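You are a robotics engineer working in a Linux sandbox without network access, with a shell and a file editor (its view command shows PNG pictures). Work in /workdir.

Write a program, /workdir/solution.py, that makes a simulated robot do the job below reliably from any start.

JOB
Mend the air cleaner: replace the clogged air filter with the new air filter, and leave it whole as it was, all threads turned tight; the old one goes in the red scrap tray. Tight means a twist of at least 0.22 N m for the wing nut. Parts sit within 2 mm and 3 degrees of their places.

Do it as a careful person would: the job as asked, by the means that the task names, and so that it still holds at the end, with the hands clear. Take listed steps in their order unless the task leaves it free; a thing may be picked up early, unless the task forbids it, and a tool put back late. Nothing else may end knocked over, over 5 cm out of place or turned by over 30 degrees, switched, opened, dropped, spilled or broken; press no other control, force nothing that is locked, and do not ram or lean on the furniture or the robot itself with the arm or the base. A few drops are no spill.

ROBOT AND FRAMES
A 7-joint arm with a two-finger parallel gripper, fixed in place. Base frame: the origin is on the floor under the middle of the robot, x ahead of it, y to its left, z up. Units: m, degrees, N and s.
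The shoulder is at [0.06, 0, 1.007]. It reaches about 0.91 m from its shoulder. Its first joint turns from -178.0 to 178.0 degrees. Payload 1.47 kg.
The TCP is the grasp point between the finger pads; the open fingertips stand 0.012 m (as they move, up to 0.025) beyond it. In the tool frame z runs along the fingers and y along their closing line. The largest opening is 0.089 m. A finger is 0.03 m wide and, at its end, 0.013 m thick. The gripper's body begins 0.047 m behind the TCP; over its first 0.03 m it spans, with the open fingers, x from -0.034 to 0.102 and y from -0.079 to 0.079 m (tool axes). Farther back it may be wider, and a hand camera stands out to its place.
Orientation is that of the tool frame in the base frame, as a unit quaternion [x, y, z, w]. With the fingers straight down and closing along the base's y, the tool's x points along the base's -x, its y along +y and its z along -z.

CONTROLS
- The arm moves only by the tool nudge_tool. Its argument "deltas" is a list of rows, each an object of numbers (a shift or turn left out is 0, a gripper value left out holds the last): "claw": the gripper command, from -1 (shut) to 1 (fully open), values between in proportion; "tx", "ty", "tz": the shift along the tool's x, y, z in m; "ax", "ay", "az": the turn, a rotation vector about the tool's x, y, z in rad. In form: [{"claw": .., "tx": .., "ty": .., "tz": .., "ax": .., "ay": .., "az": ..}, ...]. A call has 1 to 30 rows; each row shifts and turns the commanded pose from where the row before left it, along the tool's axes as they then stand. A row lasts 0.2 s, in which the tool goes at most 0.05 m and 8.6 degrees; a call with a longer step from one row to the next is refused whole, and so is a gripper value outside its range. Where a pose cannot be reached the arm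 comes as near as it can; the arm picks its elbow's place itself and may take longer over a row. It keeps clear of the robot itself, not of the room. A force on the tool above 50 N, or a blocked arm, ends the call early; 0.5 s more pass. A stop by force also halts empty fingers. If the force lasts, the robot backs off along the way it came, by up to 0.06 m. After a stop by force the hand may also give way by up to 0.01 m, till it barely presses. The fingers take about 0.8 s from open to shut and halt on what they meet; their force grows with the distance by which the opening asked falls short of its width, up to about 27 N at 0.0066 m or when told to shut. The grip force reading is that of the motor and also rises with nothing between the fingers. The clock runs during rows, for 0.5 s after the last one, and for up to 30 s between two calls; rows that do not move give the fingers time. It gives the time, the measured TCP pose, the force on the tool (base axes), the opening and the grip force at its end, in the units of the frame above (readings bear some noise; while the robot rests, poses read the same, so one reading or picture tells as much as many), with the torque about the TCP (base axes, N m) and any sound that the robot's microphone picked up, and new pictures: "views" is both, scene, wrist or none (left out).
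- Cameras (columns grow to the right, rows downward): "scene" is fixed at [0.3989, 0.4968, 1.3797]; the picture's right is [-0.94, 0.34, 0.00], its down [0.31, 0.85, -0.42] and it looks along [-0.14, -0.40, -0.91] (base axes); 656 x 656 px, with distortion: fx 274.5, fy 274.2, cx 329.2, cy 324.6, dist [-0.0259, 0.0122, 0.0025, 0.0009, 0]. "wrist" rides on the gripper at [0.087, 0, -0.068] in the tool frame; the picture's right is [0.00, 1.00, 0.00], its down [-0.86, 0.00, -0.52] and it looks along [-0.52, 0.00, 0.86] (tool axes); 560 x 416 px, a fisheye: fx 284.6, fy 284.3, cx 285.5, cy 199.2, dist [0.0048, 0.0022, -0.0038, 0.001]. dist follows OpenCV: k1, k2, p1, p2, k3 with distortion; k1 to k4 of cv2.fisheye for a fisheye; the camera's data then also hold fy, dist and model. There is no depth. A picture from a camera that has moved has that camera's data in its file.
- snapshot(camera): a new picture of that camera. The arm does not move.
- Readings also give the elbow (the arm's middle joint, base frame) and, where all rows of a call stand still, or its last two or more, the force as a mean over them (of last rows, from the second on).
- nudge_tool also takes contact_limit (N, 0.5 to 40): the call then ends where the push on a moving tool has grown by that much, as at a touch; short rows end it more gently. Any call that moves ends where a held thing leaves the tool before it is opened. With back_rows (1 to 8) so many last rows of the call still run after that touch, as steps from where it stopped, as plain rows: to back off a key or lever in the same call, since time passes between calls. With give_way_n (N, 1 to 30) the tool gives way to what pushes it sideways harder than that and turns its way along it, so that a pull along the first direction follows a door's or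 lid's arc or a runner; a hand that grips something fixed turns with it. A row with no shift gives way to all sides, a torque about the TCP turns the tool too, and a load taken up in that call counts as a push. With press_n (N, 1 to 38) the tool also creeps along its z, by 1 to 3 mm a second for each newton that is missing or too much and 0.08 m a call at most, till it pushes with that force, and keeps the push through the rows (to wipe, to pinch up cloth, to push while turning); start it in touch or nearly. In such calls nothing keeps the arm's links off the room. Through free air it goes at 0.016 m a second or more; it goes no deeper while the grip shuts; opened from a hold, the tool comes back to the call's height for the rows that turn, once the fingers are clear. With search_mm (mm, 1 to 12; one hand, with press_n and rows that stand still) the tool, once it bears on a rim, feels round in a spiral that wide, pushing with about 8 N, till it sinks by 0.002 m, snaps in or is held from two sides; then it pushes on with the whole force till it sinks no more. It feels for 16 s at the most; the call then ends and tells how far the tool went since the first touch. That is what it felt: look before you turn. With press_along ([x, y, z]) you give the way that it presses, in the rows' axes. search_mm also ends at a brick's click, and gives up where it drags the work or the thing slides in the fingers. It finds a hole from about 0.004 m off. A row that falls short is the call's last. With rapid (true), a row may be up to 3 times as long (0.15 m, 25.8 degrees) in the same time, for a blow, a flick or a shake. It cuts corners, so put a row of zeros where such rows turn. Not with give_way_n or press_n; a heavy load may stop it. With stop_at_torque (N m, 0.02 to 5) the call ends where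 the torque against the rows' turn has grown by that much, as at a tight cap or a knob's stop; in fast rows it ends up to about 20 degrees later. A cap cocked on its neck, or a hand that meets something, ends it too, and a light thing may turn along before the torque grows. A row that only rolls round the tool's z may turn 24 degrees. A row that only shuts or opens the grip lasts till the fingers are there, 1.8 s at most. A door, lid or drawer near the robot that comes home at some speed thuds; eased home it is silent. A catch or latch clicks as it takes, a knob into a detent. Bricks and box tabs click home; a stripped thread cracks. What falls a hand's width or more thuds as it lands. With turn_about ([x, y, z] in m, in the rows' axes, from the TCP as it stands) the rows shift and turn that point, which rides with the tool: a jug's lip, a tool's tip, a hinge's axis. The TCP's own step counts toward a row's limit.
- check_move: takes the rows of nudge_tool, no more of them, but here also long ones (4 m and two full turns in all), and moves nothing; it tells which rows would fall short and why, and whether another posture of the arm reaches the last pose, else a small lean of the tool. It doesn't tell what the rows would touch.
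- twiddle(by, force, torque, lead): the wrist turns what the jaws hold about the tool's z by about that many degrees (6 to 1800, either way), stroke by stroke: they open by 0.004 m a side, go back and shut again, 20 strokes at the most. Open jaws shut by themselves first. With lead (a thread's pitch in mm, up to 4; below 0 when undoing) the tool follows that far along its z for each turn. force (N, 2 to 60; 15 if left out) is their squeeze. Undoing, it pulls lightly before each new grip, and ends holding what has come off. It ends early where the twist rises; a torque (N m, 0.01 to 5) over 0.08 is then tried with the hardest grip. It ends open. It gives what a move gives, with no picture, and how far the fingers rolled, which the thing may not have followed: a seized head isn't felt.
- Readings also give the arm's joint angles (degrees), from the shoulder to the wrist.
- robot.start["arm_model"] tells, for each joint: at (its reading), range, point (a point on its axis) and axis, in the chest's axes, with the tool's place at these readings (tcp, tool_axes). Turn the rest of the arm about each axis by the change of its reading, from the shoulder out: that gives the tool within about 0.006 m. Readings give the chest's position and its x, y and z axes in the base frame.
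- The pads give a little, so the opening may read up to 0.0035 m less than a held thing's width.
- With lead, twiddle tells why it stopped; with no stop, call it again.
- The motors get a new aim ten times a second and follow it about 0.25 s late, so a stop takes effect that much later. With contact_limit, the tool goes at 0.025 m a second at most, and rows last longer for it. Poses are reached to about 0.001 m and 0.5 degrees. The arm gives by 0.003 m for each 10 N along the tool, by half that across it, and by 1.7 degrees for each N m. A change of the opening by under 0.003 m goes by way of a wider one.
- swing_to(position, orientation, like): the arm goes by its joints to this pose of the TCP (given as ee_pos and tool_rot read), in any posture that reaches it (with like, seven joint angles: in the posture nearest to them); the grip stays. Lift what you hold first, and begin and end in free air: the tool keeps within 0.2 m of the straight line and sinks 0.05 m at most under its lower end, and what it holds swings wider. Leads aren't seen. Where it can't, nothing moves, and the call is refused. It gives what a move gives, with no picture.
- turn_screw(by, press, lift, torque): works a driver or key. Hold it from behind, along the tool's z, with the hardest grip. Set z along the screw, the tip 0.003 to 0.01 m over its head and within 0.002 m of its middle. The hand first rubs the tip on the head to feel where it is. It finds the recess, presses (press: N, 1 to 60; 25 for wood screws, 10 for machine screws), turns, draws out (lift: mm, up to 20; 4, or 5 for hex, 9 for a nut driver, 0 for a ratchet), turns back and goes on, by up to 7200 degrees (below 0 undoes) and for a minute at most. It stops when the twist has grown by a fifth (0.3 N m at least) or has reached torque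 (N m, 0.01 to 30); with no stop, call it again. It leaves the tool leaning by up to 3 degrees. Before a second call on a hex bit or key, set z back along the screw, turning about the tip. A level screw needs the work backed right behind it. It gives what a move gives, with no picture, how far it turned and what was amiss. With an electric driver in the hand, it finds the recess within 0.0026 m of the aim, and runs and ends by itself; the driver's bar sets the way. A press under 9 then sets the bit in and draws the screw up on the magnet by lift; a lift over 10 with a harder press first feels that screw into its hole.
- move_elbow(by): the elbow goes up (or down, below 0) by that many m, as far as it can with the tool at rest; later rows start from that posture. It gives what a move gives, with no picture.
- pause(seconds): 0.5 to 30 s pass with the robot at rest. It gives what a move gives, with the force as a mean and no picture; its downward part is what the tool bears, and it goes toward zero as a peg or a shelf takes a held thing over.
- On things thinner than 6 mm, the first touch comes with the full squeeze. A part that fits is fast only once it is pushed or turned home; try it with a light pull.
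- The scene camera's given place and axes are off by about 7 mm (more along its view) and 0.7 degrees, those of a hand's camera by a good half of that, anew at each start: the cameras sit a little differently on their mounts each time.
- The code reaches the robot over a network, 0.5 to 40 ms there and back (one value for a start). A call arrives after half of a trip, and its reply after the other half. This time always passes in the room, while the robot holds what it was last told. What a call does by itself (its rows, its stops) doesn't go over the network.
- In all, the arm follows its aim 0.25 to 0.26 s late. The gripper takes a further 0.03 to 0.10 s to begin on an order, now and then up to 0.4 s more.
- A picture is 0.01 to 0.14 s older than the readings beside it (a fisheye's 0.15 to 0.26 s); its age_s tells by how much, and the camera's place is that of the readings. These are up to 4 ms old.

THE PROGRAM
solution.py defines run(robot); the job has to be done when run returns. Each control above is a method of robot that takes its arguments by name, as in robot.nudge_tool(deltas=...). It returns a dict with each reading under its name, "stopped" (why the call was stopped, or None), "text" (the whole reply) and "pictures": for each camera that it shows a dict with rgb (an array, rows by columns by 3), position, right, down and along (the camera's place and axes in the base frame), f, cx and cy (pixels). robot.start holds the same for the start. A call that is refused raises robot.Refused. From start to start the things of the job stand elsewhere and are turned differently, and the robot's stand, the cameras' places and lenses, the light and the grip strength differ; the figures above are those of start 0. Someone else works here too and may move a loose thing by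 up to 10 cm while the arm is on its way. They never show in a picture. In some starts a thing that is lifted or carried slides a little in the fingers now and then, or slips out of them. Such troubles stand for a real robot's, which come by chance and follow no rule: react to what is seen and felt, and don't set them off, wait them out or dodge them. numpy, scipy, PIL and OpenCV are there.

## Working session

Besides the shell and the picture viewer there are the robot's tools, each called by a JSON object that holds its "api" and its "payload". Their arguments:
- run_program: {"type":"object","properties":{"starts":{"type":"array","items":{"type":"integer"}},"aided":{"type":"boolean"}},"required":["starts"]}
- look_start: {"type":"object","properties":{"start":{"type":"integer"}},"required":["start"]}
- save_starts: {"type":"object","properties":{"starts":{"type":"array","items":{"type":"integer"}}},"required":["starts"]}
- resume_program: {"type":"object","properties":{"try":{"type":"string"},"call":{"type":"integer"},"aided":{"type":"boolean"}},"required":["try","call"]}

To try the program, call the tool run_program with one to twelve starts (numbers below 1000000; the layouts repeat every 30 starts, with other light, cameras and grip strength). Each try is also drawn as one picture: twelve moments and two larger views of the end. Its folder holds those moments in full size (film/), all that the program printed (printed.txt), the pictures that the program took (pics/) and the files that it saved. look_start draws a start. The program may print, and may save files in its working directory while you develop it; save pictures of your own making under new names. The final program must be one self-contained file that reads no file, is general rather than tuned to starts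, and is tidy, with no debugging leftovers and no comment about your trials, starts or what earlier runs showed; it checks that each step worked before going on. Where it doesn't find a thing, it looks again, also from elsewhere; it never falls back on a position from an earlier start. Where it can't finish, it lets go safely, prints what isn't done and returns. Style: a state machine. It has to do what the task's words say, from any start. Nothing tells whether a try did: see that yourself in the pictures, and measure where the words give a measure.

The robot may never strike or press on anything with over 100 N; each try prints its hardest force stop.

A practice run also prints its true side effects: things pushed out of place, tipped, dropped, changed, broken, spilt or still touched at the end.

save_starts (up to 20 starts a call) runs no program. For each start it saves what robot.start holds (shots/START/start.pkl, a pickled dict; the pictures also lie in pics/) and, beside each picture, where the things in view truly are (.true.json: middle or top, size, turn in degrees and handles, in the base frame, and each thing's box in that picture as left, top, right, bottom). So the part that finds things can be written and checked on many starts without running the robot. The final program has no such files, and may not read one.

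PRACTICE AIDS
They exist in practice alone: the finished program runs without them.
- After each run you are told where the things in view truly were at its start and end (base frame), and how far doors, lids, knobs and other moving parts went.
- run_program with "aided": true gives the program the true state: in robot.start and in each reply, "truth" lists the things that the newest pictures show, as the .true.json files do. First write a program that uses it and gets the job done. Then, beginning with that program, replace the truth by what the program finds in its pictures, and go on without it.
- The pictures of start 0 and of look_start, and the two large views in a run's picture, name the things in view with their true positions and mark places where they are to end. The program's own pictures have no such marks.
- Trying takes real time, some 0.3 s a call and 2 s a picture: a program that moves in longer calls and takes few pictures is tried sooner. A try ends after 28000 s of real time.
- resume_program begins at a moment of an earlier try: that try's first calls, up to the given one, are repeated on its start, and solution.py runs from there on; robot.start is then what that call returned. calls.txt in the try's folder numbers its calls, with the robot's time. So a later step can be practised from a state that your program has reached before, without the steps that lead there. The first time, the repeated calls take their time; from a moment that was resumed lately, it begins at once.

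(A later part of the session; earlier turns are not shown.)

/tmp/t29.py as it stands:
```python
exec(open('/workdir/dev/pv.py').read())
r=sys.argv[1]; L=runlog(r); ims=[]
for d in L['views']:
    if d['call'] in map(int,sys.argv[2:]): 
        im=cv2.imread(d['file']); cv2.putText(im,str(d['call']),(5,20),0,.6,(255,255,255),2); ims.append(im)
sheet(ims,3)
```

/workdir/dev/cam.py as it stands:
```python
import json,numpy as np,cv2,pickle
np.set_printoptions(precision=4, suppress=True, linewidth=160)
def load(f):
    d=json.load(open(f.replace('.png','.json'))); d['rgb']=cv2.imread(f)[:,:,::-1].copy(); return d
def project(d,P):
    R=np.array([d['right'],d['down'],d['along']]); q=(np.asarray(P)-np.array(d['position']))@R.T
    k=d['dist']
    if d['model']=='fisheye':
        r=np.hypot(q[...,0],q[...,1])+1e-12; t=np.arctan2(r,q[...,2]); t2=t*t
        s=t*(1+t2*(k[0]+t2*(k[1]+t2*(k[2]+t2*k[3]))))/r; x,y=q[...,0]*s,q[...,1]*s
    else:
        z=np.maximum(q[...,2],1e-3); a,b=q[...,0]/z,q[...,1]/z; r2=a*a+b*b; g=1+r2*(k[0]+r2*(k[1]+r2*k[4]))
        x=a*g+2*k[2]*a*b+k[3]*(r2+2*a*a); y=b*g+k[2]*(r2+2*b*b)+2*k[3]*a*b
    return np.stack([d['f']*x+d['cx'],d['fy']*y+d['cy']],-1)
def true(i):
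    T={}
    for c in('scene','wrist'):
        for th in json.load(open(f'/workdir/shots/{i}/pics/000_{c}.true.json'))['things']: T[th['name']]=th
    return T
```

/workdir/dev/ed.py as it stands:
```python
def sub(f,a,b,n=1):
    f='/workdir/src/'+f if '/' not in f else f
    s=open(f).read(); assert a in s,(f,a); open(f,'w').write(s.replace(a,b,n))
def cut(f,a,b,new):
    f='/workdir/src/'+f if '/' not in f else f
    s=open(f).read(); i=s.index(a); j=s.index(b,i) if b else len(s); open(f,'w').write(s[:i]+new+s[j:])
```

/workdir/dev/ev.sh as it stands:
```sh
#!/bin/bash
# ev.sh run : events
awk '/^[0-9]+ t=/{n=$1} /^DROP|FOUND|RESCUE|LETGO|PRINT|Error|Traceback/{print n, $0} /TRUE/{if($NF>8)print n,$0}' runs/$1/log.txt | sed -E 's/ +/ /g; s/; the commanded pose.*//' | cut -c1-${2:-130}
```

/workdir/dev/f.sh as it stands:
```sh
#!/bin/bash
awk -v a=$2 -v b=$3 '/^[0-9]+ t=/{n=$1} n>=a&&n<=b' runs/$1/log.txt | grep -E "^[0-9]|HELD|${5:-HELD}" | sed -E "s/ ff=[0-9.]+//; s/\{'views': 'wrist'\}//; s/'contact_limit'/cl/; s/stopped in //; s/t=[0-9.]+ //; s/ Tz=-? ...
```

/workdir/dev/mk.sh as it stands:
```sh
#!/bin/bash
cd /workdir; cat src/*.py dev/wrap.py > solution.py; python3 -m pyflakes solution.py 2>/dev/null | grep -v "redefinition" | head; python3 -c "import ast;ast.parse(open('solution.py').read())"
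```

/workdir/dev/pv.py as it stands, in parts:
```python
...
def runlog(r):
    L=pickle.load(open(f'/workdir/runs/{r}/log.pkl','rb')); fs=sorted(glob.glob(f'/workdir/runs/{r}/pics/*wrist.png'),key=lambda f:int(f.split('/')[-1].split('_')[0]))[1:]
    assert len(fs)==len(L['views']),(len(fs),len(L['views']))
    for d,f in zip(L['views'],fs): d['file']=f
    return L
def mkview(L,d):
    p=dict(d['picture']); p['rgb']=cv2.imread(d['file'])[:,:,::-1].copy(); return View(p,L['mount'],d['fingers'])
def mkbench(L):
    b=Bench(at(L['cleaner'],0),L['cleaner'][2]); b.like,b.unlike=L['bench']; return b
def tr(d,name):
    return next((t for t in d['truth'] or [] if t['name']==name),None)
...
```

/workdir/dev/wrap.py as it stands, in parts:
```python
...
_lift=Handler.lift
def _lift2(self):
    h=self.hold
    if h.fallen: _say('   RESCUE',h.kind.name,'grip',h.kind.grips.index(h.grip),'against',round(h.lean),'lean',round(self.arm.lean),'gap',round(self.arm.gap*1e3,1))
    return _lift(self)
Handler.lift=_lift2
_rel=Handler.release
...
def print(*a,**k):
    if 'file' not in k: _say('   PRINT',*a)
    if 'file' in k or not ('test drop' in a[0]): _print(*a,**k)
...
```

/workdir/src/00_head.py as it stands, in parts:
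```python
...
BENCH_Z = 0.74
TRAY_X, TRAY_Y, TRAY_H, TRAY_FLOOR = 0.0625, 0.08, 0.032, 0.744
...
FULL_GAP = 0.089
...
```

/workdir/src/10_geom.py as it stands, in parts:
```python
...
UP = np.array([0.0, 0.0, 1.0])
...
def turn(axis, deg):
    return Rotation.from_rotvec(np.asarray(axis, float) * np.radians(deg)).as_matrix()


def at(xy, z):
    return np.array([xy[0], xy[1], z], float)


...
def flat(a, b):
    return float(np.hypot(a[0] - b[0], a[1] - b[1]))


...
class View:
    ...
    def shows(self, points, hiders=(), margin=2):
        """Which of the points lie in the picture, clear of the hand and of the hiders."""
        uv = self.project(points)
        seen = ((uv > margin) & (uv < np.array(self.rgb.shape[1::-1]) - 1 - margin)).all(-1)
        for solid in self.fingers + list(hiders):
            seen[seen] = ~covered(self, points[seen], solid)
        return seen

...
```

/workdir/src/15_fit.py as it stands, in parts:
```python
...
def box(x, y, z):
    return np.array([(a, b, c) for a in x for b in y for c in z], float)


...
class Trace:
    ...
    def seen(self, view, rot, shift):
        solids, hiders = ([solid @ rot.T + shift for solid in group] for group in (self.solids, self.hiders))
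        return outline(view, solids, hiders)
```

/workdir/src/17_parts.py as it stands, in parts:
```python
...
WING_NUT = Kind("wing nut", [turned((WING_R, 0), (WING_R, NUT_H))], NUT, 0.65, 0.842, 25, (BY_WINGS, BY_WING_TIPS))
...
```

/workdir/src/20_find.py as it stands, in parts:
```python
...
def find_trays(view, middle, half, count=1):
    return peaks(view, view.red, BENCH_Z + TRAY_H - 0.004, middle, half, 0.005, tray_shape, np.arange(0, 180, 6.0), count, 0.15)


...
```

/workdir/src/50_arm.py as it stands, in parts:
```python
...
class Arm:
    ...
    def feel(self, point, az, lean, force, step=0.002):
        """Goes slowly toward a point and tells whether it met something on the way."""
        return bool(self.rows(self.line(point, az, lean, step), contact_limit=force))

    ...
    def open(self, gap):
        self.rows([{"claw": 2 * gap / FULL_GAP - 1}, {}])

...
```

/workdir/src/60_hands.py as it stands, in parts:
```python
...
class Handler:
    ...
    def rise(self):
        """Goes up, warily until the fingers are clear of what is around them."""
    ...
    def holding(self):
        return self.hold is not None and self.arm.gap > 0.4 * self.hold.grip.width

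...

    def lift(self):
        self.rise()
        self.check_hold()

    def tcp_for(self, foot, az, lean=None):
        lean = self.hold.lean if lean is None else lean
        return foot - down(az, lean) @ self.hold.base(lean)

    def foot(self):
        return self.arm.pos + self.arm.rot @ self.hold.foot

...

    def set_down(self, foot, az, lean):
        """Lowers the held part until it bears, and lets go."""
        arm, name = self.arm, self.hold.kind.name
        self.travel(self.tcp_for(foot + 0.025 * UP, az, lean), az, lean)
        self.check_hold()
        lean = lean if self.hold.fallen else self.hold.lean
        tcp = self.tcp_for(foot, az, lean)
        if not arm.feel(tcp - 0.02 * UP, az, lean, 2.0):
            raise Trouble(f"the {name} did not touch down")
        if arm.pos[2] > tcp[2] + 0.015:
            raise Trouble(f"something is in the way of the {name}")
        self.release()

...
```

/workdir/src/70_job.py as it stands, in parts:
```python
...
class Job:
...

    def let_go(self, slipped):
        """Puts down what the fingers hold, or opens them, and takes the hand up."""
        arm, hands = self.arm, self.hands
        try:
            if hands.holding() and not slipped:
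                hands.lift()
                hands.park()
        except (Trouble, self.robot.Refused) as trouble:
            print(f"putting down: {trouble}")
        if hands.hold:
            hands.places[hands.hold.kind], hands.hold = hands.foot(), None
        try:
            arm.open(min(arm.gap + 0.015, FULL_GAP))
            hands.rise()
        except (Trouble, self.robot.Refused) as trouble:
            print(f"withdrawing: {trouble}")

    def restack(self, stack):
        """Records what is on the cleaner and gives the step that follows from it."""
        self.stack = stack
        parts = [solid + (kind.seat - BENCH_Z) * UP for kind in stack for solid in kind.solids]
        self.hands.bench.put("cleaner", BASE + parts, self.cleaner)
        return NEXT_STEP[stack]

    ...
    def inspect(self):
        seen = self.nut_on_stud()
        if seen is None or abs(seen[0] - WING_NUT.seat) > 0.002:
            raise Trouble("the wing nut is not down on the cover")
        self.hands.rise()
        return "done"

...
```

```bash
cd /workdir; dev/f.sh 023_start73 751 755; grep -B1 -h "left the tool" runs/02[23]*/log.txt runs/01[45]*/log.txt | grep -v "^--" | sed -E 's/ t=[0-9.]+//; s/ ff=.*q7=[-0-9]+//; s/\{.*\}//' | cut -c1-170; grep -l "side effects\|dropped" runs/*/printed.txt | head -3; cat runs/023_start73/printed.txt | tail -3; tail -3 runs/023_start73/calls.txt
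```

```text
751 pick/grasp/shut 3 p=[682.6 143.5 774.8] az=8.7 L=-0.2 gap=3.0 F=[0.1 0.0 0.1] q3=-27 q7=-10 
752 pick/grasp/look 1 p=[682.6 143.6 774.8] az=8.7 L=-0.2 gap=3.0 F=[0.2 0.1 0.1] q3=-27 q7=-10 
753 pick/grasp/lift/rise/feel 6 {cl: 12.0} p=[682.7 143.7 799.8] az=8.7 L=-0.5 gap=3.0 F=[0.4 0.1 0.9] q3=-27 q7=-8 
754 pick/grasp/lift/rise/go/go 7 p=[682.5 143.6 941.8] az=8.7 L=-0.1 gap=0.0 F=[-1.0 -0.4 0.6] q3=-31 q7=-6 STOP row 7: the held thing left the tool
755 open 2 p=[682.5 143.6 941.7] az=8.7 L=-0.1 gap=14.8 F=[-0.0 0.1 0.1] q3=-31 q7=-6 
   fit grasp/sight_hold [-0.0009, -0.0003, 0.0632, 0.018] 0.95
157 scrap_old/grasp/lift/rise/feel 13  p=[251.0 505.2 877.8] az=89.8 L=0.2 gap=0.0 STOP stopped in row 13: the held thing left the tool; the commanded pose is now the mea
227 fit_cover/fit_part/pick/grasp/lift/rise/feel 6  p=[200.7 -740.4 834.1] az=-74.9 L=15.1 gap=38.2  
228 fit_cover/fit_part/pick/grasp/lift/rise/go/go 6  p=[200.1 -736.4 940.0] az=-74.9 L=15.0 gap=0.1 STOP stopped in row 6: the held thing left the tool; the commanded pos
286 start_nut/pick/grasp/lift/rise/feel 6  p=[362.0 547.8 799.3] az=60.3 L=-0.2 gap=3.1  
287 start_nut/pick/grasp/lift/rise/go/go 7  p=[361.9 547.3 942.6] az=60.3 L=-0.2 gap=0.0 STOP stopped in row 7: the held thing left the tool; the commanded pose is now th
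303 recover/rescue/lift/rise/feel 6  p=[335.1 563.1 795.1] az=158.4 L=14.5 gap=9.2  
304 recover/rescue/lift/rise/go/go 8  p=[334.7 562.0 965.4] az=158.4 L=14.9 gap=0.1 STOP stopped in row 8: the held thing left the tool; the commanded pose is now the mea
   fit check_hold/sight_hold [-0.0006, -0.0001, 0.0634, -0.5829] 0.99
158 scrap_old/scrap/carry/travel/go/go 8  p=[505.3 419.8 941.3] az=90.2 L=-0.1 gap=0.1 STOP stopped in row 8: the held thing left the tool; the commanded pose is now the 
268 start_nut/pick/grasp/lift/rise/feel 6  p=[675.0 164.5 800.3] az=15.1 L=-0.0 gap=3.2  
269 start_nut/pick/grasp/lift/rise/go/go 7  p=[676.1 163.2 941.1] az=15.2 L=-0.1 gap=0.1 STOP stopped in row 7: the held thing left the tool; the commanded pose is now th
584 recover/rescue/feel 22  p=[697.3 173.6 770.8] az=38.5 L=0.1 gap=52.3  
585 recover/rescue/shut 3  p=[696.2 172.9 768.4] az=38.9 L=-0.2 gap=0.0 STOP stopped in row 3: the held thing left the tool; the commanded pose is now the measured one 
753 start_nut/pick/grasp/lift/rise/feel 6  p=[682.7 143.7 799.8] az=8.7 L=-0.5 gap=3.0  
754 start_nut/pick/grasp/lift/rise/go/go 7  p=[682.5 143.6 941.8] az=8.7 L=-0.1 gap=0.0 STOP stopped in row 7: the held thing left the tool; the commanded pose is now the
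   fit find_part/best_standing [0.3724, 0.5981, 11.2854] 0.86
117 park_nut/park/set_down/travel/feel 28  p=[451.3 544.4 905.0] az=0.1 L=-0.2 gap=0.0 STOP stopped in row 9: the held thing left the tool; the commanded pose is now the 
220 fit_cover/pick/lift/rise/go 5  p=[409.0 689.1 855.4] az=60.4 L=19.8 gap=7.7  
221 fit_cover/pick/lift/rise/go 5  p=[409.1 691.3 872.2] az=60.2 L=20.5 gap=0.0 STOP stopped in row 2: the held thing left the tool; the commanded pose is now the measure
   fit check_hold/sight_hold [0.0005, 0.0004, 0.0623, -0.4306] 1.0
196 scrap_old/carry/travel/go 9  p=[45.5 611.6 940.4] az=90.6 L=0.1 gap=0.0 STOP stopped in row 8: the held thing left the tool; the commanded pose is now the measured on
   fit check_hold/sight_hold [0.0006, 0.0001, 0.0656, 0.1597] 0.68
220 fit_cover/insert/carry/travel/go 12  p=[569.0 345.3 940.8] az=120.3 L=0.2 gap=0.3 STOP stopped in row 9: the held thing left the tool; the commanded pose is now the m
239 fit_cover/pick/lift/feel 4  p=[631.3 239.9 821.2] az=30.4 L=-0.1 gap=24.1  
240 fit_cover/pick/lift/rise/go 5  p=[631.7 239.3 823.1] az=30.4 L=0.1 gap=0.2 STOP stopped in row 2: the held thing left the tool; the commanded pose is now the measured
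   fit check_hold/sight_hold [-0.0271, 0.0002, 0.0626, 25.3576] 0.68
155 remove_cover/park/set_down/travel/feel 22  p=[847.5 102.0 842.3] az=0.0 L=26.3 gap=0.2 STOP stopped in row 22: the held thing left the tool; the commanded pose is now
runs/021_start41/printed.txt
start_nut: a part slipped out of the fingers
recover: the wing nut is not in sight
Not done: stopped at the step 'recover'. On the cleaner: new filter, cover.
820 2272.8 s nudge_tool
821 2273.5 s nudge_tool
822 2288.0 s nudge_tool
```

```bash
cd /workdir; cat > solution.py <<'E'
def run(robot):
    robot.pause(seconds=2)
    robot.nudge_tool(deltas=[{}], views="both")
E
```

```text
(no output)
```

{"api": "resume_program", "payload": {"try": "023_start73", "call": 160, "aided": true}}

```text
start 73: the program ran to its end; ended at 286 s after 2 calls; force stops 0; side effects: none; picture: runs/024_start73/film.png
truly, at the start (base frame, m): new air filter middle [0.77, 0.1, 0.775], turned -166.0 degrees; air cleaner cover middle [0.633, 0.308, 0.814], turned 135.0 degrees; wing nut middle [0.633, 0.308, 0.851], turned 135.0 degrees; scrap top [0.505, 0.421, 0.744], turned 124.0 degrees; red scrap tray middle [0.505, 0.421, 0.756], turned 124.0 degrees
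truly, at the end (base frame, m): new air filter middle [0.77, 0.1, 0.775], turned -166.0 degrees; air cleaner cover middle [0.755, 0.216, 0.768], turned 131.0 degrees; wing nut middle [0.675, 0.166, 0.749], turned -165.0 degrees; clogged air filter middle [0.481, 0.44, 0.779], turned -50.0 degrees; scrap top [0.505, 0.421, 0.744], turned 124.0 degrees; air cleaner leaflet middle [0.481, 0.146, 0.873], turned 136.0 degrees; red scrap tray middle [0.505, 0.421, 0.756], turned 124.0 degrees; short socket wrench middle [0.863, -0.014, 0.807], turned -135.0 degrees; oil plunger middle [0.936, 0.096, 0.756], turned 135.0 degrees; rotor screw middle [0.963, 0.069, 0.755], turned 135.0 degrees
```

```bash
cd /workdir; cat > /tmp/e.py <<'E'
exec(open('/workdir/dev/ed.py').read())
cut('70_job.py','    def let_go(self, slipped):','    def restack','''    def let_go(self, slipped):
        """Puts down what the fingers hold, on a free place or else where it is, and takes the hand up."""
        hands = self.hands
        for step in (hands.lift, hands.park, hands.lower, hands.withdraw):
            try:
                if step == hands.withdraw or (hands.holding() and not slipped):
                    step()
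            except (Trouble, self.robot.Refused) as trouble:
                print(f"{step.__name__}: {trouble}")
                slipped = isinstance(trouble, Slip)

''')
sub('60_hands.py','''    def set_down(self''','''    def lower(self):
        """Goes straight down until something bears the held part."""
        arm = self.arm
        arm.feel(at(arm.pos, self.tcp_for(at(arm.pos, BENCH_Z - 0.01), arm.az, arm.lean)[2]), arm.az, arm.lean, 2.0, step=0.004)

    def withdraw(self):
        """Opens the fingers a little and takes the hand up."""
        if self.hold:
            self.places[self.hold.kind], self.hold = self.foot(), None
        self.arm.open(min(self.arm.gap + 0.015, FULL_GAP))
        self.rise()

    def set_down(self''')
sub('70_job.py','if seen is None or abs(seen[0] - WING_NUT.seat) > 0.002:','if seen is None or seen[0] > WING_NUT.seat + 0.002:')
E
python3 /tmp/e.py; sed -i "s/^def _lift2(self):/def lift(self):/; s/^Handler.lift=_lift2/Handler.lift=lift/" dev/wrap.py; sed -i "s/^def lift(self):/def _lift2(self):/; s/^Handler.lift=lift/Handler.lift=_lift2/" dev/wrap.py; dev/mk.sh
```

```text
(no output)
```

{"api": "run_program", "payload": {"starts": [84,85,86,87,88,89,73,74,90,91,92,93], "aided": true}}

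```text
start 84: the program ran to its end; ended at 527 s after 268 calls; force stops 0; side effects: none; picture: runs/025_start84/film.png
truly, at the start (base frame, m): new air filter middle [0.631, -0.473, 0.775], turned 71.0 degrees; air cleaner cover middle [0.615, -0.23, 0.814], turned 90.0 degrees; wing nut middle [0.615, -0.23, 0.851], turned 90.0 degrees; scrap top [0.643, -0.006, 0.744], turned 91.0 degrees
truly, at the end (base frame, m): new air filter middle [0.615, -0.231, 0.789], turned 71.0 degrees; air cleaner cover middle [0.575, -0.381, 0.768], turned 90.0 degrees; wing nut middle [0.715, -0.131, 0.749], turned -165.0 degrees; clogged air filter middle [0.64, 0.0, 0.779], turned 90.0 degrees; scrap top [0.643, -0.006, 0.744], turned 91.0 degrees; air cleaner leaflet middle [0.403, -0.273, 0.873], turned 89.0 degrees; short socket wrench middle [0.55, -0.62, 0.807], turned 180.0 degrees; oil plunger middle [0.68, -0.594, 0.756], turned 90.0 degrees; rotor screw middle [0.68, -0.632, 0.755], turned 90.0 degrees; rotor screw middle [0.68, -0.668, 0.755], turned 90.0 degrees; rotor screw middle [0.68, -0.704, 0.755], turned 90.0 degrees; red scrap tray middle [0.643, -0.006, 0.756], turned 91.0 degrees
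fit_cover: the cover does not stay in place
fit_cover: the cover does not stay in place
fit_cover: the cover does not stay in place
fit_cover: the cover does not stay in place
Not done: stopped at the step 'recover'. On the cleaner: new filter.

start 85: the program ran to its end; ended at 651 s after 383 calls; force stops 0; side effects: none; picture: runs/025_start85/film.png
truly, at the start (base frame, m): new air filter middle [0.034, 0.683, 0.775], turned 162.0 degrees; air cleaner cover middle [0.18, 0.576, 0.814], turned -45.0 degrees; wing nut middle [0.18, 0.576, 0.851], turned -45.0 degrees; scrap top [0.318, 0.484, 0.744], turned -32.0 degrees
truly, at the end (base frame, m): air cleaner cover middle [0.18, 0.576, 0.814], turned -45.0 degrees; wing nut middle [0.18, 0.576, 0.851], turned -15.0 degrees; clogged air filter middle [0.321, 0.484, 0.779], turned -120.0 degrees; red scrap tray middle [0.318, 0.484, 0.756], turned -32.0 degrees; air cleaner leaflet middle [0.356, 0.739, 0.873], turned -46.0 degrees; short socket wrench middle [-0.049, 0.898, 0.807], turned 45.0 degrees; oil plunger middle [-0.123, 0.788, 0.756], turned -45.0 degrees
The air cleaner is mended.

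start 86: the program ran to its end; ended at 687 s after 419 calls; force stops 0; side effects: none; picture: runs/025_start86/film.png
truly, at the start (base frame, m): new air filter middle [0.454, 0.548, 0.775], turned 150.0 degrees; air cleaner cover middle [0.23, 0.615, 0.814], turned 180.0 degrees; wing nut middle [0.23, 0.615, 0.851], turned 180.0 degrees; scrap top [0.027, 0.603, 0.744], turned 163.0 degrees; air cleaner leaflet middle [0.239, 0.384, 0.873], turned -179.0 degrees; short socket wrench middle [0.62, 0.55, 0.807], turned -90.0 degrees
truly, at the end (base frame, m): air cleaner cover middle [0.229, 0.615, 0.814], turned -179.0 degrees; wing nut middle [0.23, 0.615, 0.851], turned -19.0 degrees; clogged air filter middle [0.024, 0.6, 0.779], turned 180.0 degrees; scrap top [0.027, 0.603, 0.744], turned 163.0 degrees; air cleaner leaflet middle [0.239, 0.384, 0.873], turned -179.0 degrees; red scrap tray middle [0.027, 0.603, 0.756], turned 163.0 degrees
The air cleaner is mended.

start 87: the program ran to its end; ended at 630 s after 369 calls; force stops 0; side effects: none; picture: runs/025_start87/film.png
truly, at the start (base frame, m): new air filter middle [0.46, 0.572, 0.775], turned -58.0 degrees; air cleaner cover middle [0.28, 0.615, 0.814], turned 180.0 degrees; wing nut middle [0.28, 0.615, 0.851], turned -180.0 degrees; scrap top [0.076, 0.6, 0.744], turned -173.0 degrees; air cleaner leaflet middle [0.221, 0.384, 0.873], turned 177.0 degrees; red scrap tray middle [0.076, 0.6, 0.756], turned -173.0 degrees
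truly, at the end (base frame, m): air cleaner cover middle [0.279, 0.615, 0.814], turned 179.0 degrees; wing nut middle [0.28, 0.615, 0.851], turned -24.0 degrees; clogged air filter middle [0.074, 0.597, 0.779], turned -180.0 degrees; scrap top [0.076, 0.6, 0.744], turned -173.0 degrees; air cleaner leaflet middle [0.221, 0.384, 0.873], turned 177.0 degrees; red scrap tray middle [0.076, 0.6, 0.756], turned -173.0 degrees
The air cleaner is mended.

start 88: the program ran to its end; ended at 633 s after 355 calls; force stops 0; side effects: none; picture: runs/025_start88/film.png
truly, at the start (base frame, m): new air filter middle [0.759, 0.223, 0.775], turned -166.0 degrees; air cleaner cover middle [0.633, 0.308, 0.814], turned 135.0 degrees; wing nut middle [0.633, 0.308, 0.851], turned 135.0 degrees; scrap top [0.484, 0.435, 0.744], turned 131.0 degrees; air cleaner leaflet middle [0.449, 0.158, 0.873], turned 136.0 degrees; red scrap tray middle [0.484, 0.435, 0.756], turned 131.0 degrees
truly, at the end (base frame, m): air cleaner cover middle [0.633, 0.308, 0.814], turned 135.0 degrees; wing nut middle [0.633, 0.308, 0.851], turned -80.0 degrees; clogged air filter middle [0.485, 0.435, 0.779], turned 136.0 degrees; scrap top [0.484, 0.435, 0.744], turned 131.0 degrees; air cleaner leaflet middle [0.449, 0.158, 0.873], turned 136.0 degrees; red scrap tray middle [0.484, 0.435, 0.756], turned 131.0 degrees; oil plunger middle [0.936, 0.096, 0.756], turned 135.0 degrees
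The air cleaner is mended.

start 89: the program ran to its end; ended at 621 s after 362 calls; force stops 0; side effects: none; picture: runs/025_start89/film.png
truly, at the start (base frame, m): new air filter middle [0.566, 0.433, 0.775], turned 19.0 degrees; air cleaner cover middle [0.635, 0.28, 0.814], turned -90.0 degrees; wing nut middle [0.635, 0.28, 0.851], turned -90.0 degrees; scrap top [0.593, 0.064, 0.744], turned -93.0 degrees; red scrap tray middle [0.593, 0.064, 0.756], turned -93.0 degrees
truly, at the end (base frame, m): air cleaner cover middle [0.635, 0.28, 0.814], turned -89.0 degrees; wing nut middle [0.635, 0.28, 0.851], turned -66.0 degrees; clogged air filter middle [0.588, 0.07, 0.779], turned -90.0 degrees; scrap top [0.593, 0.064, 0.744], turned -93.0 degrees; air cleaner leaflet middle [0.863, 0.37, 0.873], turned -86.0 degrees; red scrap tray middle [0.593, 0.064, 0.756], turned -93.0 degrees; short socket wrench middle [0.7, 0.67, 0.807], turned 0.0 degrees; oil plunger middle [0.57, 0.644, 0.756], turned -90.0 degrees; rotor screw middle [0.57, 0.682, 0.755], turned -90.0 degrees
The air cleaner is mended.

start 73: the program ran to its end; ended at 779 s after 454 calls; force stops 0; side effects: none; picture: runs/025_start73/film.png
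truly, at the start (base frame, m): new air filter middle [0.77, 0.1, 0.775], turned -166.0 degrees; air cleaner cover middle [0.633, 0.308, 0.814], turned 135.0 degrees; wing nut middle [0.633, 0.308, 0.851], turned 135.0 degrees; scrap top [0.505, 0.421, 0.744], turned 124.0 degrees; red scrap tray middle [0.505, 0.421, 0.756], turned 124.0 degrees
truly, at the end (base frame, m): air cleaner cover middle [0.633, 0.308, 0.814], turned 134.0 degrees; wing nut middle [0.633, 0.308, 0.851], turned 115.0 degrees; clogged air filter middle [0.504, 0.42, 0.779], turned 121.0 degrees; scrap top [0.505, 0.421, 0.744], turned 124.0 degrees; air cleaner leaflet middle [0.481, 0.146, 0.873], turned 136.0 degrees; red scrap tray middle [0.505, 0.421, 0.756], turned 124.0 degrees; oil plunger middle [0.936, 0.096, 0.756], turned 135.0 degrees
unscrew: a part slipped out of the fingers
scrap_old: a part slipped out of the fingers
start_nut: a part slipped out of the fingers
The air cleaner is mended.

start 74: the program ran to its end; ended at 718 s after 405 calls; force stops 0; side effects: none; picture: runs/025_start74/film.png
truly, at the start (base frame, m): new air filter middle [0.603, -0.36, 0.775], turned 55.0 degrees; air cleaner cover middle [0.665, -0.18, 0.814], turned 90.0 degrees; wing nut middle [0.665, -0.18, 0.851], turned 90.0 degrees; scrap top [0.644, -0.011, 0.744], turned 109.0 degrees; air cleaner leaflet middle [0.424, -0.18, 0.873], turned 90.0 degrees
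truly, at the end (base frame, m): air cleaner cover middle [0.666, -0.18, 0.814], turned 77.0 degrees; wing nut middle [0.665, -0.18, 0.851], turned -112.0 degrees; clogged air filter middle [0.639, -0.008, 0.779], turned 90.0 degrees; scrap top [0.644, -0.011, 0.744], turned 109.0 degrees; red scrap tray middle [0.644, -0.011, 0.756], turned 109.0 degrees; air cleaner leaflet middle [0.424, -0.18, 0.873], turned 90.0 degrees
remove_cover: a part slipped out of the fingers
The air cleaner is mended.

start 90: the program ran to its end; ended at 735 s after 445 calls; force stops 0; side effects: none; picture: runs/025_start90/film.png
truly, at the start (base frame, m): new air filter middle [0.506, 0.442, 0.775], turned -76.0 degrees; air cleaner cover middle [0.585, 0.23, 0.814], turned -90.0 degrees; wing nut middle [0.585, 0.23, 0.851], turned -90.0 degrees; scrap top [0.591, 0.022, 0.744], turned -82.0 degrees
truly, at the end (base frame, m): air cleaner cover middle [0.585, 0.231, 0.814], turned -90.0 degrees; wing nut middle [0.585, 0.23, 0.851], turned -70.0 degrees; clogged air filter middle [0.592, 0.027, 0.779], turned -90.0 degrees; scrap top [0.591, 0.022, 0.744], turned -82.0 degrees; air cleaner leaflet middle [0.793, 0.235, 0.873], turned -90.0 degrees; red scrap tray middle [0.591, 0.022, 0.756], turned -82.0 degrees; short socket wrench middle [0.65, 0.62, 0.807], turned 0.0 degrees; oil plunger middle [0.52, 0.594, 0.756], turned -90.0 degrees
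start_nut: a part slipped out of the fingers
The air cleaner is mended.

start 91: the program ran to its end; ended at 668 s after 382 calls; force stops 0; side effects: none; picture: runs/025_start91/film.png
truly, at the start (base frame, m): new air filter middle [0.625, 0.278, 0.775], turned 180.0 degrees; air cleaner cover middle [0.527, 0.414, 0.814], turned 135.0 degrees; wing nut middle [0.527, 0.414, 0.851], turned 135.0 degrees; scrap top [0.399, 0.542, 0.744], turned 122.0 degrees; air cleaner leaflet middle [0.404, 0.22, 0.873], turned 139.0 degrees; short socket wrench middle [0.757, 0.092, 0.807], turned -135.0 degrees
truly, at the end (base frame, m): air cleaner cover middle [0.526, 0.413, 0.814], turned 136.0 degrees; wing nut middle [0.527, 0.414, 0.851], turned -53.0 degrees; clogged air filter middle [0.396, 0.542, 0.779], turned 120.0 degrees; scrap top [0.399, 0.542, 0.744], turned 122.0 degrees; air cleaner leaflet middle [0.404, 0.22, 0.873], turned 139.0 degrees; red scrap tray middle [0.399, 0.542, 0.756], turned 122.0 degrees; short socket wrench middle [0.757, 0.092, 0.807], turned -135.0 degrees
The air cleaner is mended.

start 92: the program ran to its end; ended at 703 s after 403 calls; force stops 0; side effects: none; picture: runs/025_start92/film.png
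truly, at the start (base frame, m): new air filter middle [0.069, 0.569, 0.775], turned -143.0 degrees; air cleaner cover middle [0.251, 0.506, 0.814], turned -45.0 degrees; wing nut middle [0.251, 0.506, 0.851], turned -45.0 degrees; scrap top [0.391, 0.327, 0.744], turned -46.0 degrees
truly, at the end (base frame, m): air cleaner cover middle [0.251, 0.506, 0.814], turned -44.0 degrees; wing nut middle [0.251, 0.506, 0.851], turned 156.0 degrees; clogged air filter middle [0.388, 0.328, 0.779], turned -45.0 degrees; scrap top [0.391, 0.327, 0.744], turned -46.0 degrees; air cleaner leaflet middle [0.406, 0.64, 0.873], turned -43.0 degrees; red scrap tray middle [0.391, 0.327, 0.756], turned -46.0 degrees; short socket wrench middle [0.021, 0.827, 0.807], turned 45.0 degrees; oil plunger middle [-0.052, 0.717, 0.756], turned -45.0 degrees
unscrew: a part slipped out of the fingers
scrap_old: the clogged filter does not stand where it was set down
The air cleaner is mended.

start 93: the program ran to its end; ended at 1043 s after 427 calls; force stops 0; side effects: ac cover on the floor; picture: runs/025_start93/film.png
truly, at the start (base frame, m): new air filter middle [0.373, 0.597, 0.775], turned 151.0 degrees; air cleaner cover middle [0.23, 0.615, 0.814], turned 180.0 degrees; wing nut middle [0.23, 0.615, 0.851], turned 180.0 degrees; scrap top [0.03, 0.621, 0.744], turned 168.0 degrees; air cleaner leaflet middle [0.23, 0.374, 0.873], turned 180.0 degrees
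truly, at the end (base frame, m): new air filter middle [0.374, 0.599, 0.775], turned 150.0 degrees; air cleaner cover middle [0.954, 1.549, 0.027], turned -32.0 degrees; wing nut middle [0.12, 0.545, 0.749], turned 0.0 degrees; clogged air filter middle [0.23, 0.615, 0.789], turned 180.0 degrees; scrap top [0.03, 0.621, 0.744], turned 168.0 degrees; red scrap tray middle [0.03, 0.621, 0.756], turned 168.0 degrees; air cleaner leaflet middle [0.226, 0.366, 0.873], turned -179.0 degrees
remove_cover: a part slipped out of the fingers
recover: something is in the way of the cover
_lift2: the hand is held back
park: something is in the hand's way
recover: the cover is not in sight
recover: the cover is not in sight
recover: the cover is not in sight
recover: the cover is not in sight
Not done: stopped at the step 'recover'. On the cleaner: clogged filter.
```

```bash
cd /workdir; dev/f.sh 025_start84 200 222 170 'TRUE|fit'; for s in 93 92; do echo == $s; dev/ev.sh 025_start$s | head -14; done
```

```text
200 fit_part/pick/travel/feel 5 {cl: 5.0} p=[575.3 -379.8 915.6] az=-30.0 L=0.1 gap=74.1 F=[-0.5 -0.2 -0.1] q3=-17 q7=-12 
201 fit_part/pick/look 1 p=[575.1 -379.9 916.0] az=-30.0 L=0.1 gap=74.1 F=[-0.0 -0.1 0.0] q3=-17 q7=-12 
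 fit find_part/best_standing [0.5744, -0.3808, -3.2366] 0.78
 fit find_part/best_standing [0.7172, -0.1305, 15.4822] 0.95
 fit find_part/best_standing [0.6405, -0.1795, 90.1448] 0.31
 fit find_part/best_standing [0.5829, -0.1952, 125.5991] 0.3
202 fit_part/pick/look 1 p=[575.2 -379.9 916.0] az=-30.0 L=0.1 gap=74.1 F=[-0.2 0.1 0.0] q3=-17 q7=-12 
 fit find_part/best_standing [0.5743, -0.3808, -0.4046] 0.8
 fit find_part/best_standing [0.5689, -0.2329, 11.2088] 0.3
 fit find_part/best_standing [0.7171, -0.1306, 15.4951] 0.92
 fit find_part/best_standing [0.6374, -0.181, 79.3086] 0.5
 fit find_part/best_standing [0.583, -0.1952, 125.8774] 0.3
203 fit_part/pick/look 1 p=[575.2 -379.9 915.9] az=-30.0 L=0.1 gap=74.1 F=[-0.0 -0.1 0.3] q3=-17 q7=-12 
 fit find_part/best_standing [0.5743, -0.3808, -2.9071] 0.8
 fit find_part/best_standing [0.7173, -0.1306, 16.4125] 0.95
 fit find_part/best_standing [0.6374, -0.1807, 79.3945] 0.53
 fit find_part/best_standing [0.5826, -0.1948, 126.3648] 0.36
204 fit_part/pick/look 1 p=[575.2 -379.9 916.0] az=-30.0 L=0.1 gap=74.1 F=[0.3 -0.1 -0.0] q3=-17 q7=-12 
 fit find_part/best_standing [0.5743, -0.3808, -1.3781] 0.78
 fit find_part/best_standing [0.7171, -0.1307, 16.3405] 0.89
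 fit find_part/best_standing [0.6375, -0.1834, 79.2556] 0.5
 fit find_part/best_standing [0.5831, -0.1951, 126.7109] 0.33
205 fit_part/pick/look 1 p=[575.2 -379.9 916.0] az=-30.0 L=0.1 gap=74.1 F=[0.2 0.2 -0.1] q3=-17 q7=-12 
 fit find_part/best_standing [0.5743, -0.3808, -1.872] 0.79
 fit find_part/best_standing [0.7172, -0.1306, 15.4943] 0.95
 fit find_part/best_standing [0.6374, -0.1831, 79.4114] 0.53
206 fit_part/pick/look 1 p=[575.2 -379.9 915.9] az=-30.0 L=0.1 gap=74.1 F=[0.4 0.1 -0.1] q3=-17 q7=-12 
 fit find_part/best_standing [0.5744, -0.3808, -0.1487] 0.79
 fit find_part/best_standing [0.7171, -0.1306, 15.6853] 0.92
 fit find_part/best_standing [0.6405, -0.1793, 90.2012] 0.34
 fit find_part/best_standing [0.583, -0.195, 127.3023] 0.3
 PRINT fit_cover: the cover does not stay in place
207 withdraw/open 2 p=[575.2 -379.9 915.9] az=-30.0 L=0.1 gap=88.9 F=[-0.2 -0.1 -0.3] q3=-17 q7=-12 
208 withdraw/rise/go/go 3 p=[573.8 -380.2 940.2] az=-30.1 L=0.1 gap=88.9 F=[-0.3 0.7 0.5] q3=-17 q7=-12 
209 search/look_round/travel/go/go 8 p=[615.0 -229.5 937.9] az=-30.1 L=-0.1 gap=88.9 F=[-0.1 0.1 -0.1] q3=-15 q7=3 
210 search/look_round/travel/go/go 12 p=[615.9 -231.1 942.0] az=40.6 L=-0.1 gap=88.9 F=[0.1 0.2 0.0] q3=-4 q7=-64 
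211 search/look_round/travel/go/go 8 p=[614.4 -379.8 965.2] az=40.6 L=-0.1 gap=88.9 F=[-0.1 -0.3 -0.0] q3=-5 q7=-76 
212 search/look_round/look 1 p=[614.4 -379.6 965.2] az=40.6 L=-0.1 gap=88.9 F=[0.1 0.0 0.1] q3=-5 q7=-76 
213 search/look_round/go/go 13 p=[614.5 -382.8 964.8] az=-34.7 L=0.0 gap=88.9 F=[0.1 -0.1 -0.0] q3=-16 q7=-5 
214 search/look_round/look 1 p=[614.5 -382.8 964.8] az=-34.6 L=0.0 gap=88.9 F=[-0.5 0.1 0.1] q3=-16 q7=-5 
215 search/look_round/go/go 12 p=[613.6 -380.5 965.0] az=-109.5 L=0.1 gap=88.9 F=[0.1 0.5 -0.2] q3=-27 q7=67 
216 search/look_round/look 1 p=[613.7 -380.5 964.9] az=-109.5 L=0.1 gap=88.9 F=[0.1 0.2 -0.3] q3=-27 q7=67 
 fit find_part/best_standing [0.717, -0.1302, 15.3449] 0.91
 fit find_part/best_standing [0.5736, -0.381, 1.5574] 0.81
 fit find_part/best_standing [0.5738, -0.3803, -1.6164] 0.85
 fit find_part/best_standing [0.5745, -0.3807, 2.2544] 0.78
 fit find_part/best_standing [0.6997, -0.2015, 0.8691] 0.31
217 fit_part/pick/travel/go/go 8 p=[614.6 -230.7 939.4] az=-109.5 L=0.1 gap=88.9 F=[-0.0 0.3 -0.0] q3=-32 q7=77 
218 fit_part/pick/travel/go/go 13 p=[615.0 -229.9 941.2] az=-29.9 L=-0.2 gap=88.9 F=[-0.1 -0.2 0.1] q3=-18 q7=2 
219 fit_part/pick/travel/go/go 8 p=[571.6 -382.8 939.5] az=-30.1 L=-0.2 gap=88.9 F=[-0.2 -0.1 0.0] q3=-20 q7=-13 
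220 fit_part/pick/travel/feel 5 {cl: 5.0} p=[575.7 -379.6 915.6] az=-30.1 L=0.3 gap=88.9 F=[-0.5 0.1 0.3] q3=-19 q7=-13 
221 fit_part/pick/look 1 p=[575.6 -379.7 915.8] az=-30.1 L=0.3 gap=88.9 F=[0.0 0.2 0.1] q3=-19 q7=-13 
 fit find_part/best_standing [0.5745, -0.3809, -3.3594] 0.83
 fit find_part/best_standing [0.7174, -0.1308, 15.9469] 0.97
 fit find_part/best_standing [0.5838, -0.1977, 125.9806] 0.36
222 fit_part/pick/look 1 p=[575.6 -379.7 915.8] az=-30.1 L=0.3 gap=88.9 F=[0.2 0.1 0.0] q3=-19 q7=-13 
 fit find_part/best_standing [0.5745, -0.3809, -1.9281] 0.82
 fit find_part/best_standing [0.7173, -0.1308, 15.7865] 0.89
 fit find_part/best_standing [0.6407, -0.1845, 90.1619] 0.45
 fit find_part/best_standing [0.5845, -0.2003, 126.4362] 0.35
== 93
150 PRINT remove_cover: a part slipped out of the fingers
155 TRUE air cleaner cover [490 484 767] yaw -131.0 tilt 180
159 FOUND cover [488 487 769] tilt 173 toward 100 merit 0.7 from axis 288
167 RESCUE cover grip 2 against 153 lean -20 gap 7.4
170 TRUE air cleaner cover [486 482 920] yaw -134.0 tilt 175
175 TRUE air cleaner cover [418 692 965] yaw 98.0 tilt 89
177 TRUE air cleaner cover [416 700 825] yaw 99.0 tilt 89
178 PRINT recover: something is in the way of the cover
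178 RESCUE cover grip 2 against 153 lean 69 gap 7.0
179 PRINT _lift2: the hand is held back
182 TRUE air cleaner cover [417 695 964] yaw 98.0 tilt 89
183 PRINT park: something is in the hand's way
192 TRUE air cleaner cover [954 1549 27] yaw -32.0 tilt 180
196 FOUND cover [400 438 783] tilt 123 toward 21 merit 0.07 from axis 246
== 92
117 PRINT unscrew: a part slipped out of the fingers
197 PRINT scrap_old: the clogged filter does not stand where it was set down
206 FOUND clogged filter [389 321 781] tilt 15 toward 103 merit 0.6 from axis 230
403 PRINT The air cleaner is mended.
```

```bash
cd /workdir; dev/f.sh 025_start93 146 190 170 'TRUE|FOUND|RESC' | grep -v look_round
```

```text
146 grasp/look 1 p=[230.1 614.5 854.2] az=179.8 L=-5.0 gap=36.8 F=[-0.1 0.0 -0.0] q3=36 q7=-86 
 HELD air cleaner cover [3.5 -0.5 39.0] yaw -180.0 tilt 0
147 grasp/lift/rise/feel 6 {cl: 12.0} p=[230.1 614.9 879.9] az=179.8 L=-5.0 gap=36.8 F=[-1.0 -0.1 -1.7] q3=37 q7=-87 
148 grasp/lift/rise/go/go 5 p=[230.2 615.9 938.7] az=179.8 L=-5.0 gap=36.8 F=[-0.0 -0.6 -0.8] q3=38 q7=-89 
149 grasp/lift/check_hold/look 1 p=[230.2 615.9 938.6] az=179.8 L=-5.0 gap=36.8 F=[0.4 0.2 -0.6] q3=38 q7=-89 
 HELD air cleaner cover [3.7 0.1 39.4] yaw -180.0 tilt 0
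 TRUE clogged air filter [230 615 789] yaw 180.0 tilt 0
150 park/carry/travel/go/go 12 p=[506.0 535.5 940.6] az=179.8 L=-4.9 gap=0.1 F=[0.8 -0.3 0.4] q3=32 q7=-118 STOP row 12: the held thing left the tool
151 withdraw/open 2 p=[504.8 536.3 940.8] az=179.8 L=-4.9 gap=14.7 F=[-0.1 -0.1 -0.1] q3=32 q7=-118 
 TRUE new air filter [374 599 775] yaw 150.0 tilt 0
 TRUE air cleaner cover [490 484 767] yaw -131.0 tilt 180
 FOUND cover [488 487 769] tilt 173 toward 100 merit 0.7 from axis 288
160 rescue/open 2 p=[475.7 572.2 966.2] az=-21.1 L=29.8 gap=22.0 F=[-0.4 0.0 0.3] q3=-14 q7=85 
161 rescue/travel/go/go 11 p=[228.5 616.0 941.8] az=-21.1 L=29.8 gap=22.0 F=[-0.3 0.1 0.1] q3=-11 q7=108 
162 rescue/travel/go/go 20 p=[220.9 576.7 938.4] az=99.7 L=-19.9 gap=22.0 F=[0.2 -0.2 -0.1] q3=14 q7=-18 
163 rescue/travel/go/go 10 p=[431.5 490.1 939.3] az=99.7 L=-19.9 gap=22.0 F=[0.2 0.1 -0.0] q3=10 q7=-38 
164 rescue/travel/feel 13 {cl: 5.0} p=[436.6 500.5 876.1] az=100.1 L=-20.1 gap=22.0 F=[0.1 0.3 0.3] q3=10 q7=-37 
165 rescue/settle/go 3 p=[434.7 497.4 877.1] az=99.6 L=-19.7 gap=22.0 F=[-0.3 -0.1 -0.4] q3=10 q7=-36 
166 rescue/feel 22 {cl: 2.0} p=[437.8 473.9 815.4] az=99.5 L=-20.1 gap=22.0 F=[-0.1 0.8 -0.6] q3=10 q7=-35 
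167 rescue/shut 3 p=[437.9 473.6 814.1] az=100.1 L=-20.1 gap=7.4 F=[-0.0 -0.1 -0.1] q3=10 q7=-35 
 RESCUE cover grip 2 against 153 lean -20 gap 7.4
168 rescue/lift/rise/feel 6 {cl: 12.0} p=[437.4 474.3 840.1] az=100.1 L=-20.4 gap=7.4 F=[0.0 -0.6 -1.1] q3=10 q7=-35 
169 rescue/lift/rise/go/go 7 p=[437.6 474.2 963.8] az=100.1 L=-20.4 gap=7.4 F=[-0.3 -0.4 -0.2] q3=10 q7=-40 
170 rescue/lift/check_hold/look 1 p=[437.6 474.2 963.7] az=100.1 L=-20.4 gap=7.4 F=[0.4 0.1 -1.1] q3=10 q7=-40 
 TRUE air cleaner cover [486 482 920] yaw -134.0 tilt 175
171 park/carry/travel/go/go 5 p=[377.3 515.2 966.3] az=99.9 L=-20.2 gap=7.4 F=[-0.5 0.1 -0.7] q3=11 q7=-34 
172 park/carry/travel/go/go 16 p=[437.7 614.8 964.8] az=15.1 L=35.1 gap=7.0 F=[0.5 0.4 -0.6] q3=-14 q7=65 
173 park/carry/travel/go/go 7 p=[354.1 708.8 963.5] az=15.1 L=35.1 gap=7.0 F=[-0.3 0.2 -0.8] q3=-11 q7=68 
174 park/carry/travel/go/go 7 p=[362.4 728.9 965.4] az=14.8 L=69.9 gap=7.0 F=[0.2 -0.1 -0.7] q3=-34 q7=101 
175 park/carry/check_hold/look 1 p=[362.5 728.9 965.7] az=14.8 L=69.9 gap=7.0 F=[-0.2 0.3 -0.7] q3=-34 q7=101 
 TRUE air cleaner cover [418 692 965] yaw 98.0 tilt 89
176 park/set_down/travel/feel 30 {cl: 5.0} p=[360.5 736.3 827.4] az=15.3 L=69.9 gap=7.0 F=[0.1 -0.8 -0.8] q3=-34 q7=112 
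177 park/set_down/check_hold/look 1 p=[360.5 736.2 827.1] az=15.3 L=69.9 gap=7.0 F=[0.1 0.1 -1.0] q3=-34 q7=112 
 TRUE air cleaner cover [416 700 825] yaw 99.0 tilt 89
178 park/set_down/feel 28 {cl: 2.0} p=[359.8 737.2 827.8] az=15.2 L=69.5 gap=7.0 F=[0.3 -0.1 -1.1] q3=-34 q7=112 STOP row 7: the arm was blocked (upper arm on something o
 RESCUE cover grip 2 against 153 lean 69 gap 7.0
179 lift/rise/feel 6 {cl: 12.0} p=[360.2 738.9 835.2] az=15.1 L=69.5 gap=7.0 F=[0.3 -0.7 0.2] q3=-34 q7=112 STOP row 1: the arm was blocked (upper arm on something outsid
180 park/carry/travel/go 7 p=[360.9 729.7 956.7] az=15.2 L=70.0 gap=7.0 F=[0.2 0.1 -0.4] q3=-34 q7=102 
181 park/carry/travel/go 3 p=[362.6 731.6 965.5] az=15.1 L=70.1 gap=7.0 F=[-0.2 0.2 -0.6] q3=-34 q7=101 
182 park/carry/check_hold/look 1 p=[362.3 731.7 965.6] az=15.1 L=70.1 gap=7.0 F=[0.3 -0.2 -0.7] q3=-34 q7=101 
 TRUE air cleaner cover [417 695 964] yaw 98.0 tilt 89
183 park/set_down/travel/feel 30 {cl: 5.0} p=[357.9 736.5 843.2] az=15.4 L=69.9 gap=6.7 F=[-0.5 1.2 -1.0] q3=-34 q7=112 STOP row 30: the arm was blocked (upper arm on som
184 lower/feel 16 {cl: 2.0} p=[352.0 741.3 846.7] az=15.7 L=69.7 gap=6.7 F=[0.2 -0.3 -1.3] q3=-34 q7=112 STOP row 7: the arm was blocked (upper arm on something outside)
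185 withdraw/open 2 p=[352.2 741.3 846.6] az=15.8 L=69.6 gap=21.8 F=[0.1 0.1 -0.9] q3=-34 q7=112 
186 withdraw/rise/feel 6 {cl: 12.0} p=[351.8 741.2 871.3] az=15.7 L=69.6 gap=21.8 F=[-1.1 -0.2 0.0] q3=-33 q7=108 
187 withdraw/rise/go/go 5 p=[350.5 741.9 943.1] az=15.8 L=69.6 gap=21.8 F=[-0.2 -0.1 -0.5] q3=-33 q7=101 
```

```bash
cd /workdir; cat > /tmp/t36.py <<'E'
exec(open('/workdir/dev/pv.py').read())
for r in sys.argv[1:]:
    r=r[5:]; L=runlog(r); b=mkbench(L); out=[]
    T=next(tr(d,'red scrap tray') for d in L['views'] if tr(d,'red scrap tray'))
    for d in L['views'][7:]:
        if not(d['where'].endswith('pick') or 'carry' in d['where']): continue
        v=mkview(L,d); p=np.array(T['centre']); res=[]
        for k in range(3):
            score,place,yaw=find_trays(v,p,.16)[0]
            corners = box((-TRAY_X, TRAY_X), (-TRAY_Y, TRAY_Y), [TRAY_H]) @ turn(UP, yaw).T + place
            if not(score>.65 and v.shows(corners).sum()>=2) or flat(place,p)<.035: break
            res.append((round(score,2),int(v.shows(corners).sum()),round(flat(place,T['centre'])*1e3))); p=place
        if res: out.append((d['call'],res))
    print(r[-2:],out[:3],flush=True)
E
python3 /tmp/t36.py runs/025_start8[4-9]; python3 /tmp/t29.py 025_start84 201; cp /tmp/m.png /tmp/m1.png; python3 /tmp/t29.py 025_start92 197;python3 -c "
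import cv2,numpy as np
cv2.imwrite('/tmp/m.png',np.hstack([cv2.imread('/tmp/m1.png')[:,:560],cv2.imread('/tmp/m.png')[:,:560]]))"; dev/f.sh 025_start92 190 197 170 'TRUE|fit'
```

```text
84 [(201, [(0.7, 2, 86), (0.76, 3, 78), (0.73, 2, 82)]), (202, [(0.7, 2, 86), (0.76, 3, 78), (0.73, 2, 82)]), (203, [(0.7, 2, 86), (0.76, 3, 78), (0.73, 2, 82)])]
85 []
86 []
87 [(171, [(0.79, 2, 35)])]
88 []
89 [(230, [(0.69, 2, 46)])]
190 scrap/carry/check_hold/look 1 p=[390.0 328.7 939.7] az=45.2 L=-0.5 gap=56.8 F=[-0.1 0.2 -0.8] q3=49 q7=1 
 HELD clogged air filter [0.4 -0.2 28.7] yaw -45.0 tilt 0
 fit check_hold/sight_hold [0.0035, -0.0001, 0.0619, -1.8462] 0.52
191 scrap/set_down/travel/feel 22 {cl: 5.0} p=[388.1 328.3 831.0] az=45.0 L=-0.2 gap=56.8 F=[-0.8 0.3 0.2] q3=47 q7=12 
192 scrap/set_down/check_hold/look 1 p=[388.1 328.2 831.1] az=45.0 L=-0.2 gap=56.8 F=[-0.3 0.1 -0.7] q3=47 q7=12 
 HELD clogged air filter [-0.1 0.2 29.1] yaw -45.0 tilt 0
 fit check_hold/sight_hold [0.0036, -0.0001, 0.062, -1.9392] 0.65
193 scrap/set_down/feel 23 {cl: 2.0} p=[387.7 327.8 808.1] az=45.2 L=-1.0 gap=56.8 F=[-0.1 -0.5 0.3] q3=44 q7=15 STOP row 14: touch
194 scrap/set_down/release/open 2 p=[387.7 327.8 808.1] az=45.2 L=-1.0 gap=74.5 F=[0.3 0.4 -0.1] q3=44 q7=15 
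195 scrap/set_down/release/rise/feel 6 {cl: 12.0} p=[387.6 327.0 833.6] az=45.2 L=-1.1 gap=74.5 F=[-0.5 0.1 0.9] q3=47 q7=12 
196 scrap/set_down/release/rise/go/go 6 p=[388.0 327.3 939.9] az=45.0 L=-1.2 gap=74.5 F=[-0.3 0.2 0.5] q3=50 q7=2 
197 look 1 p=[388.1 327.3 939.7] az=45.0 L=-1.2 gap=74.5 F=[0.2 0.1 -0.2] q3=50 q7=2 
 TRUE clogged air filter [388 328 779] yaw -45.0 tilt 0
```

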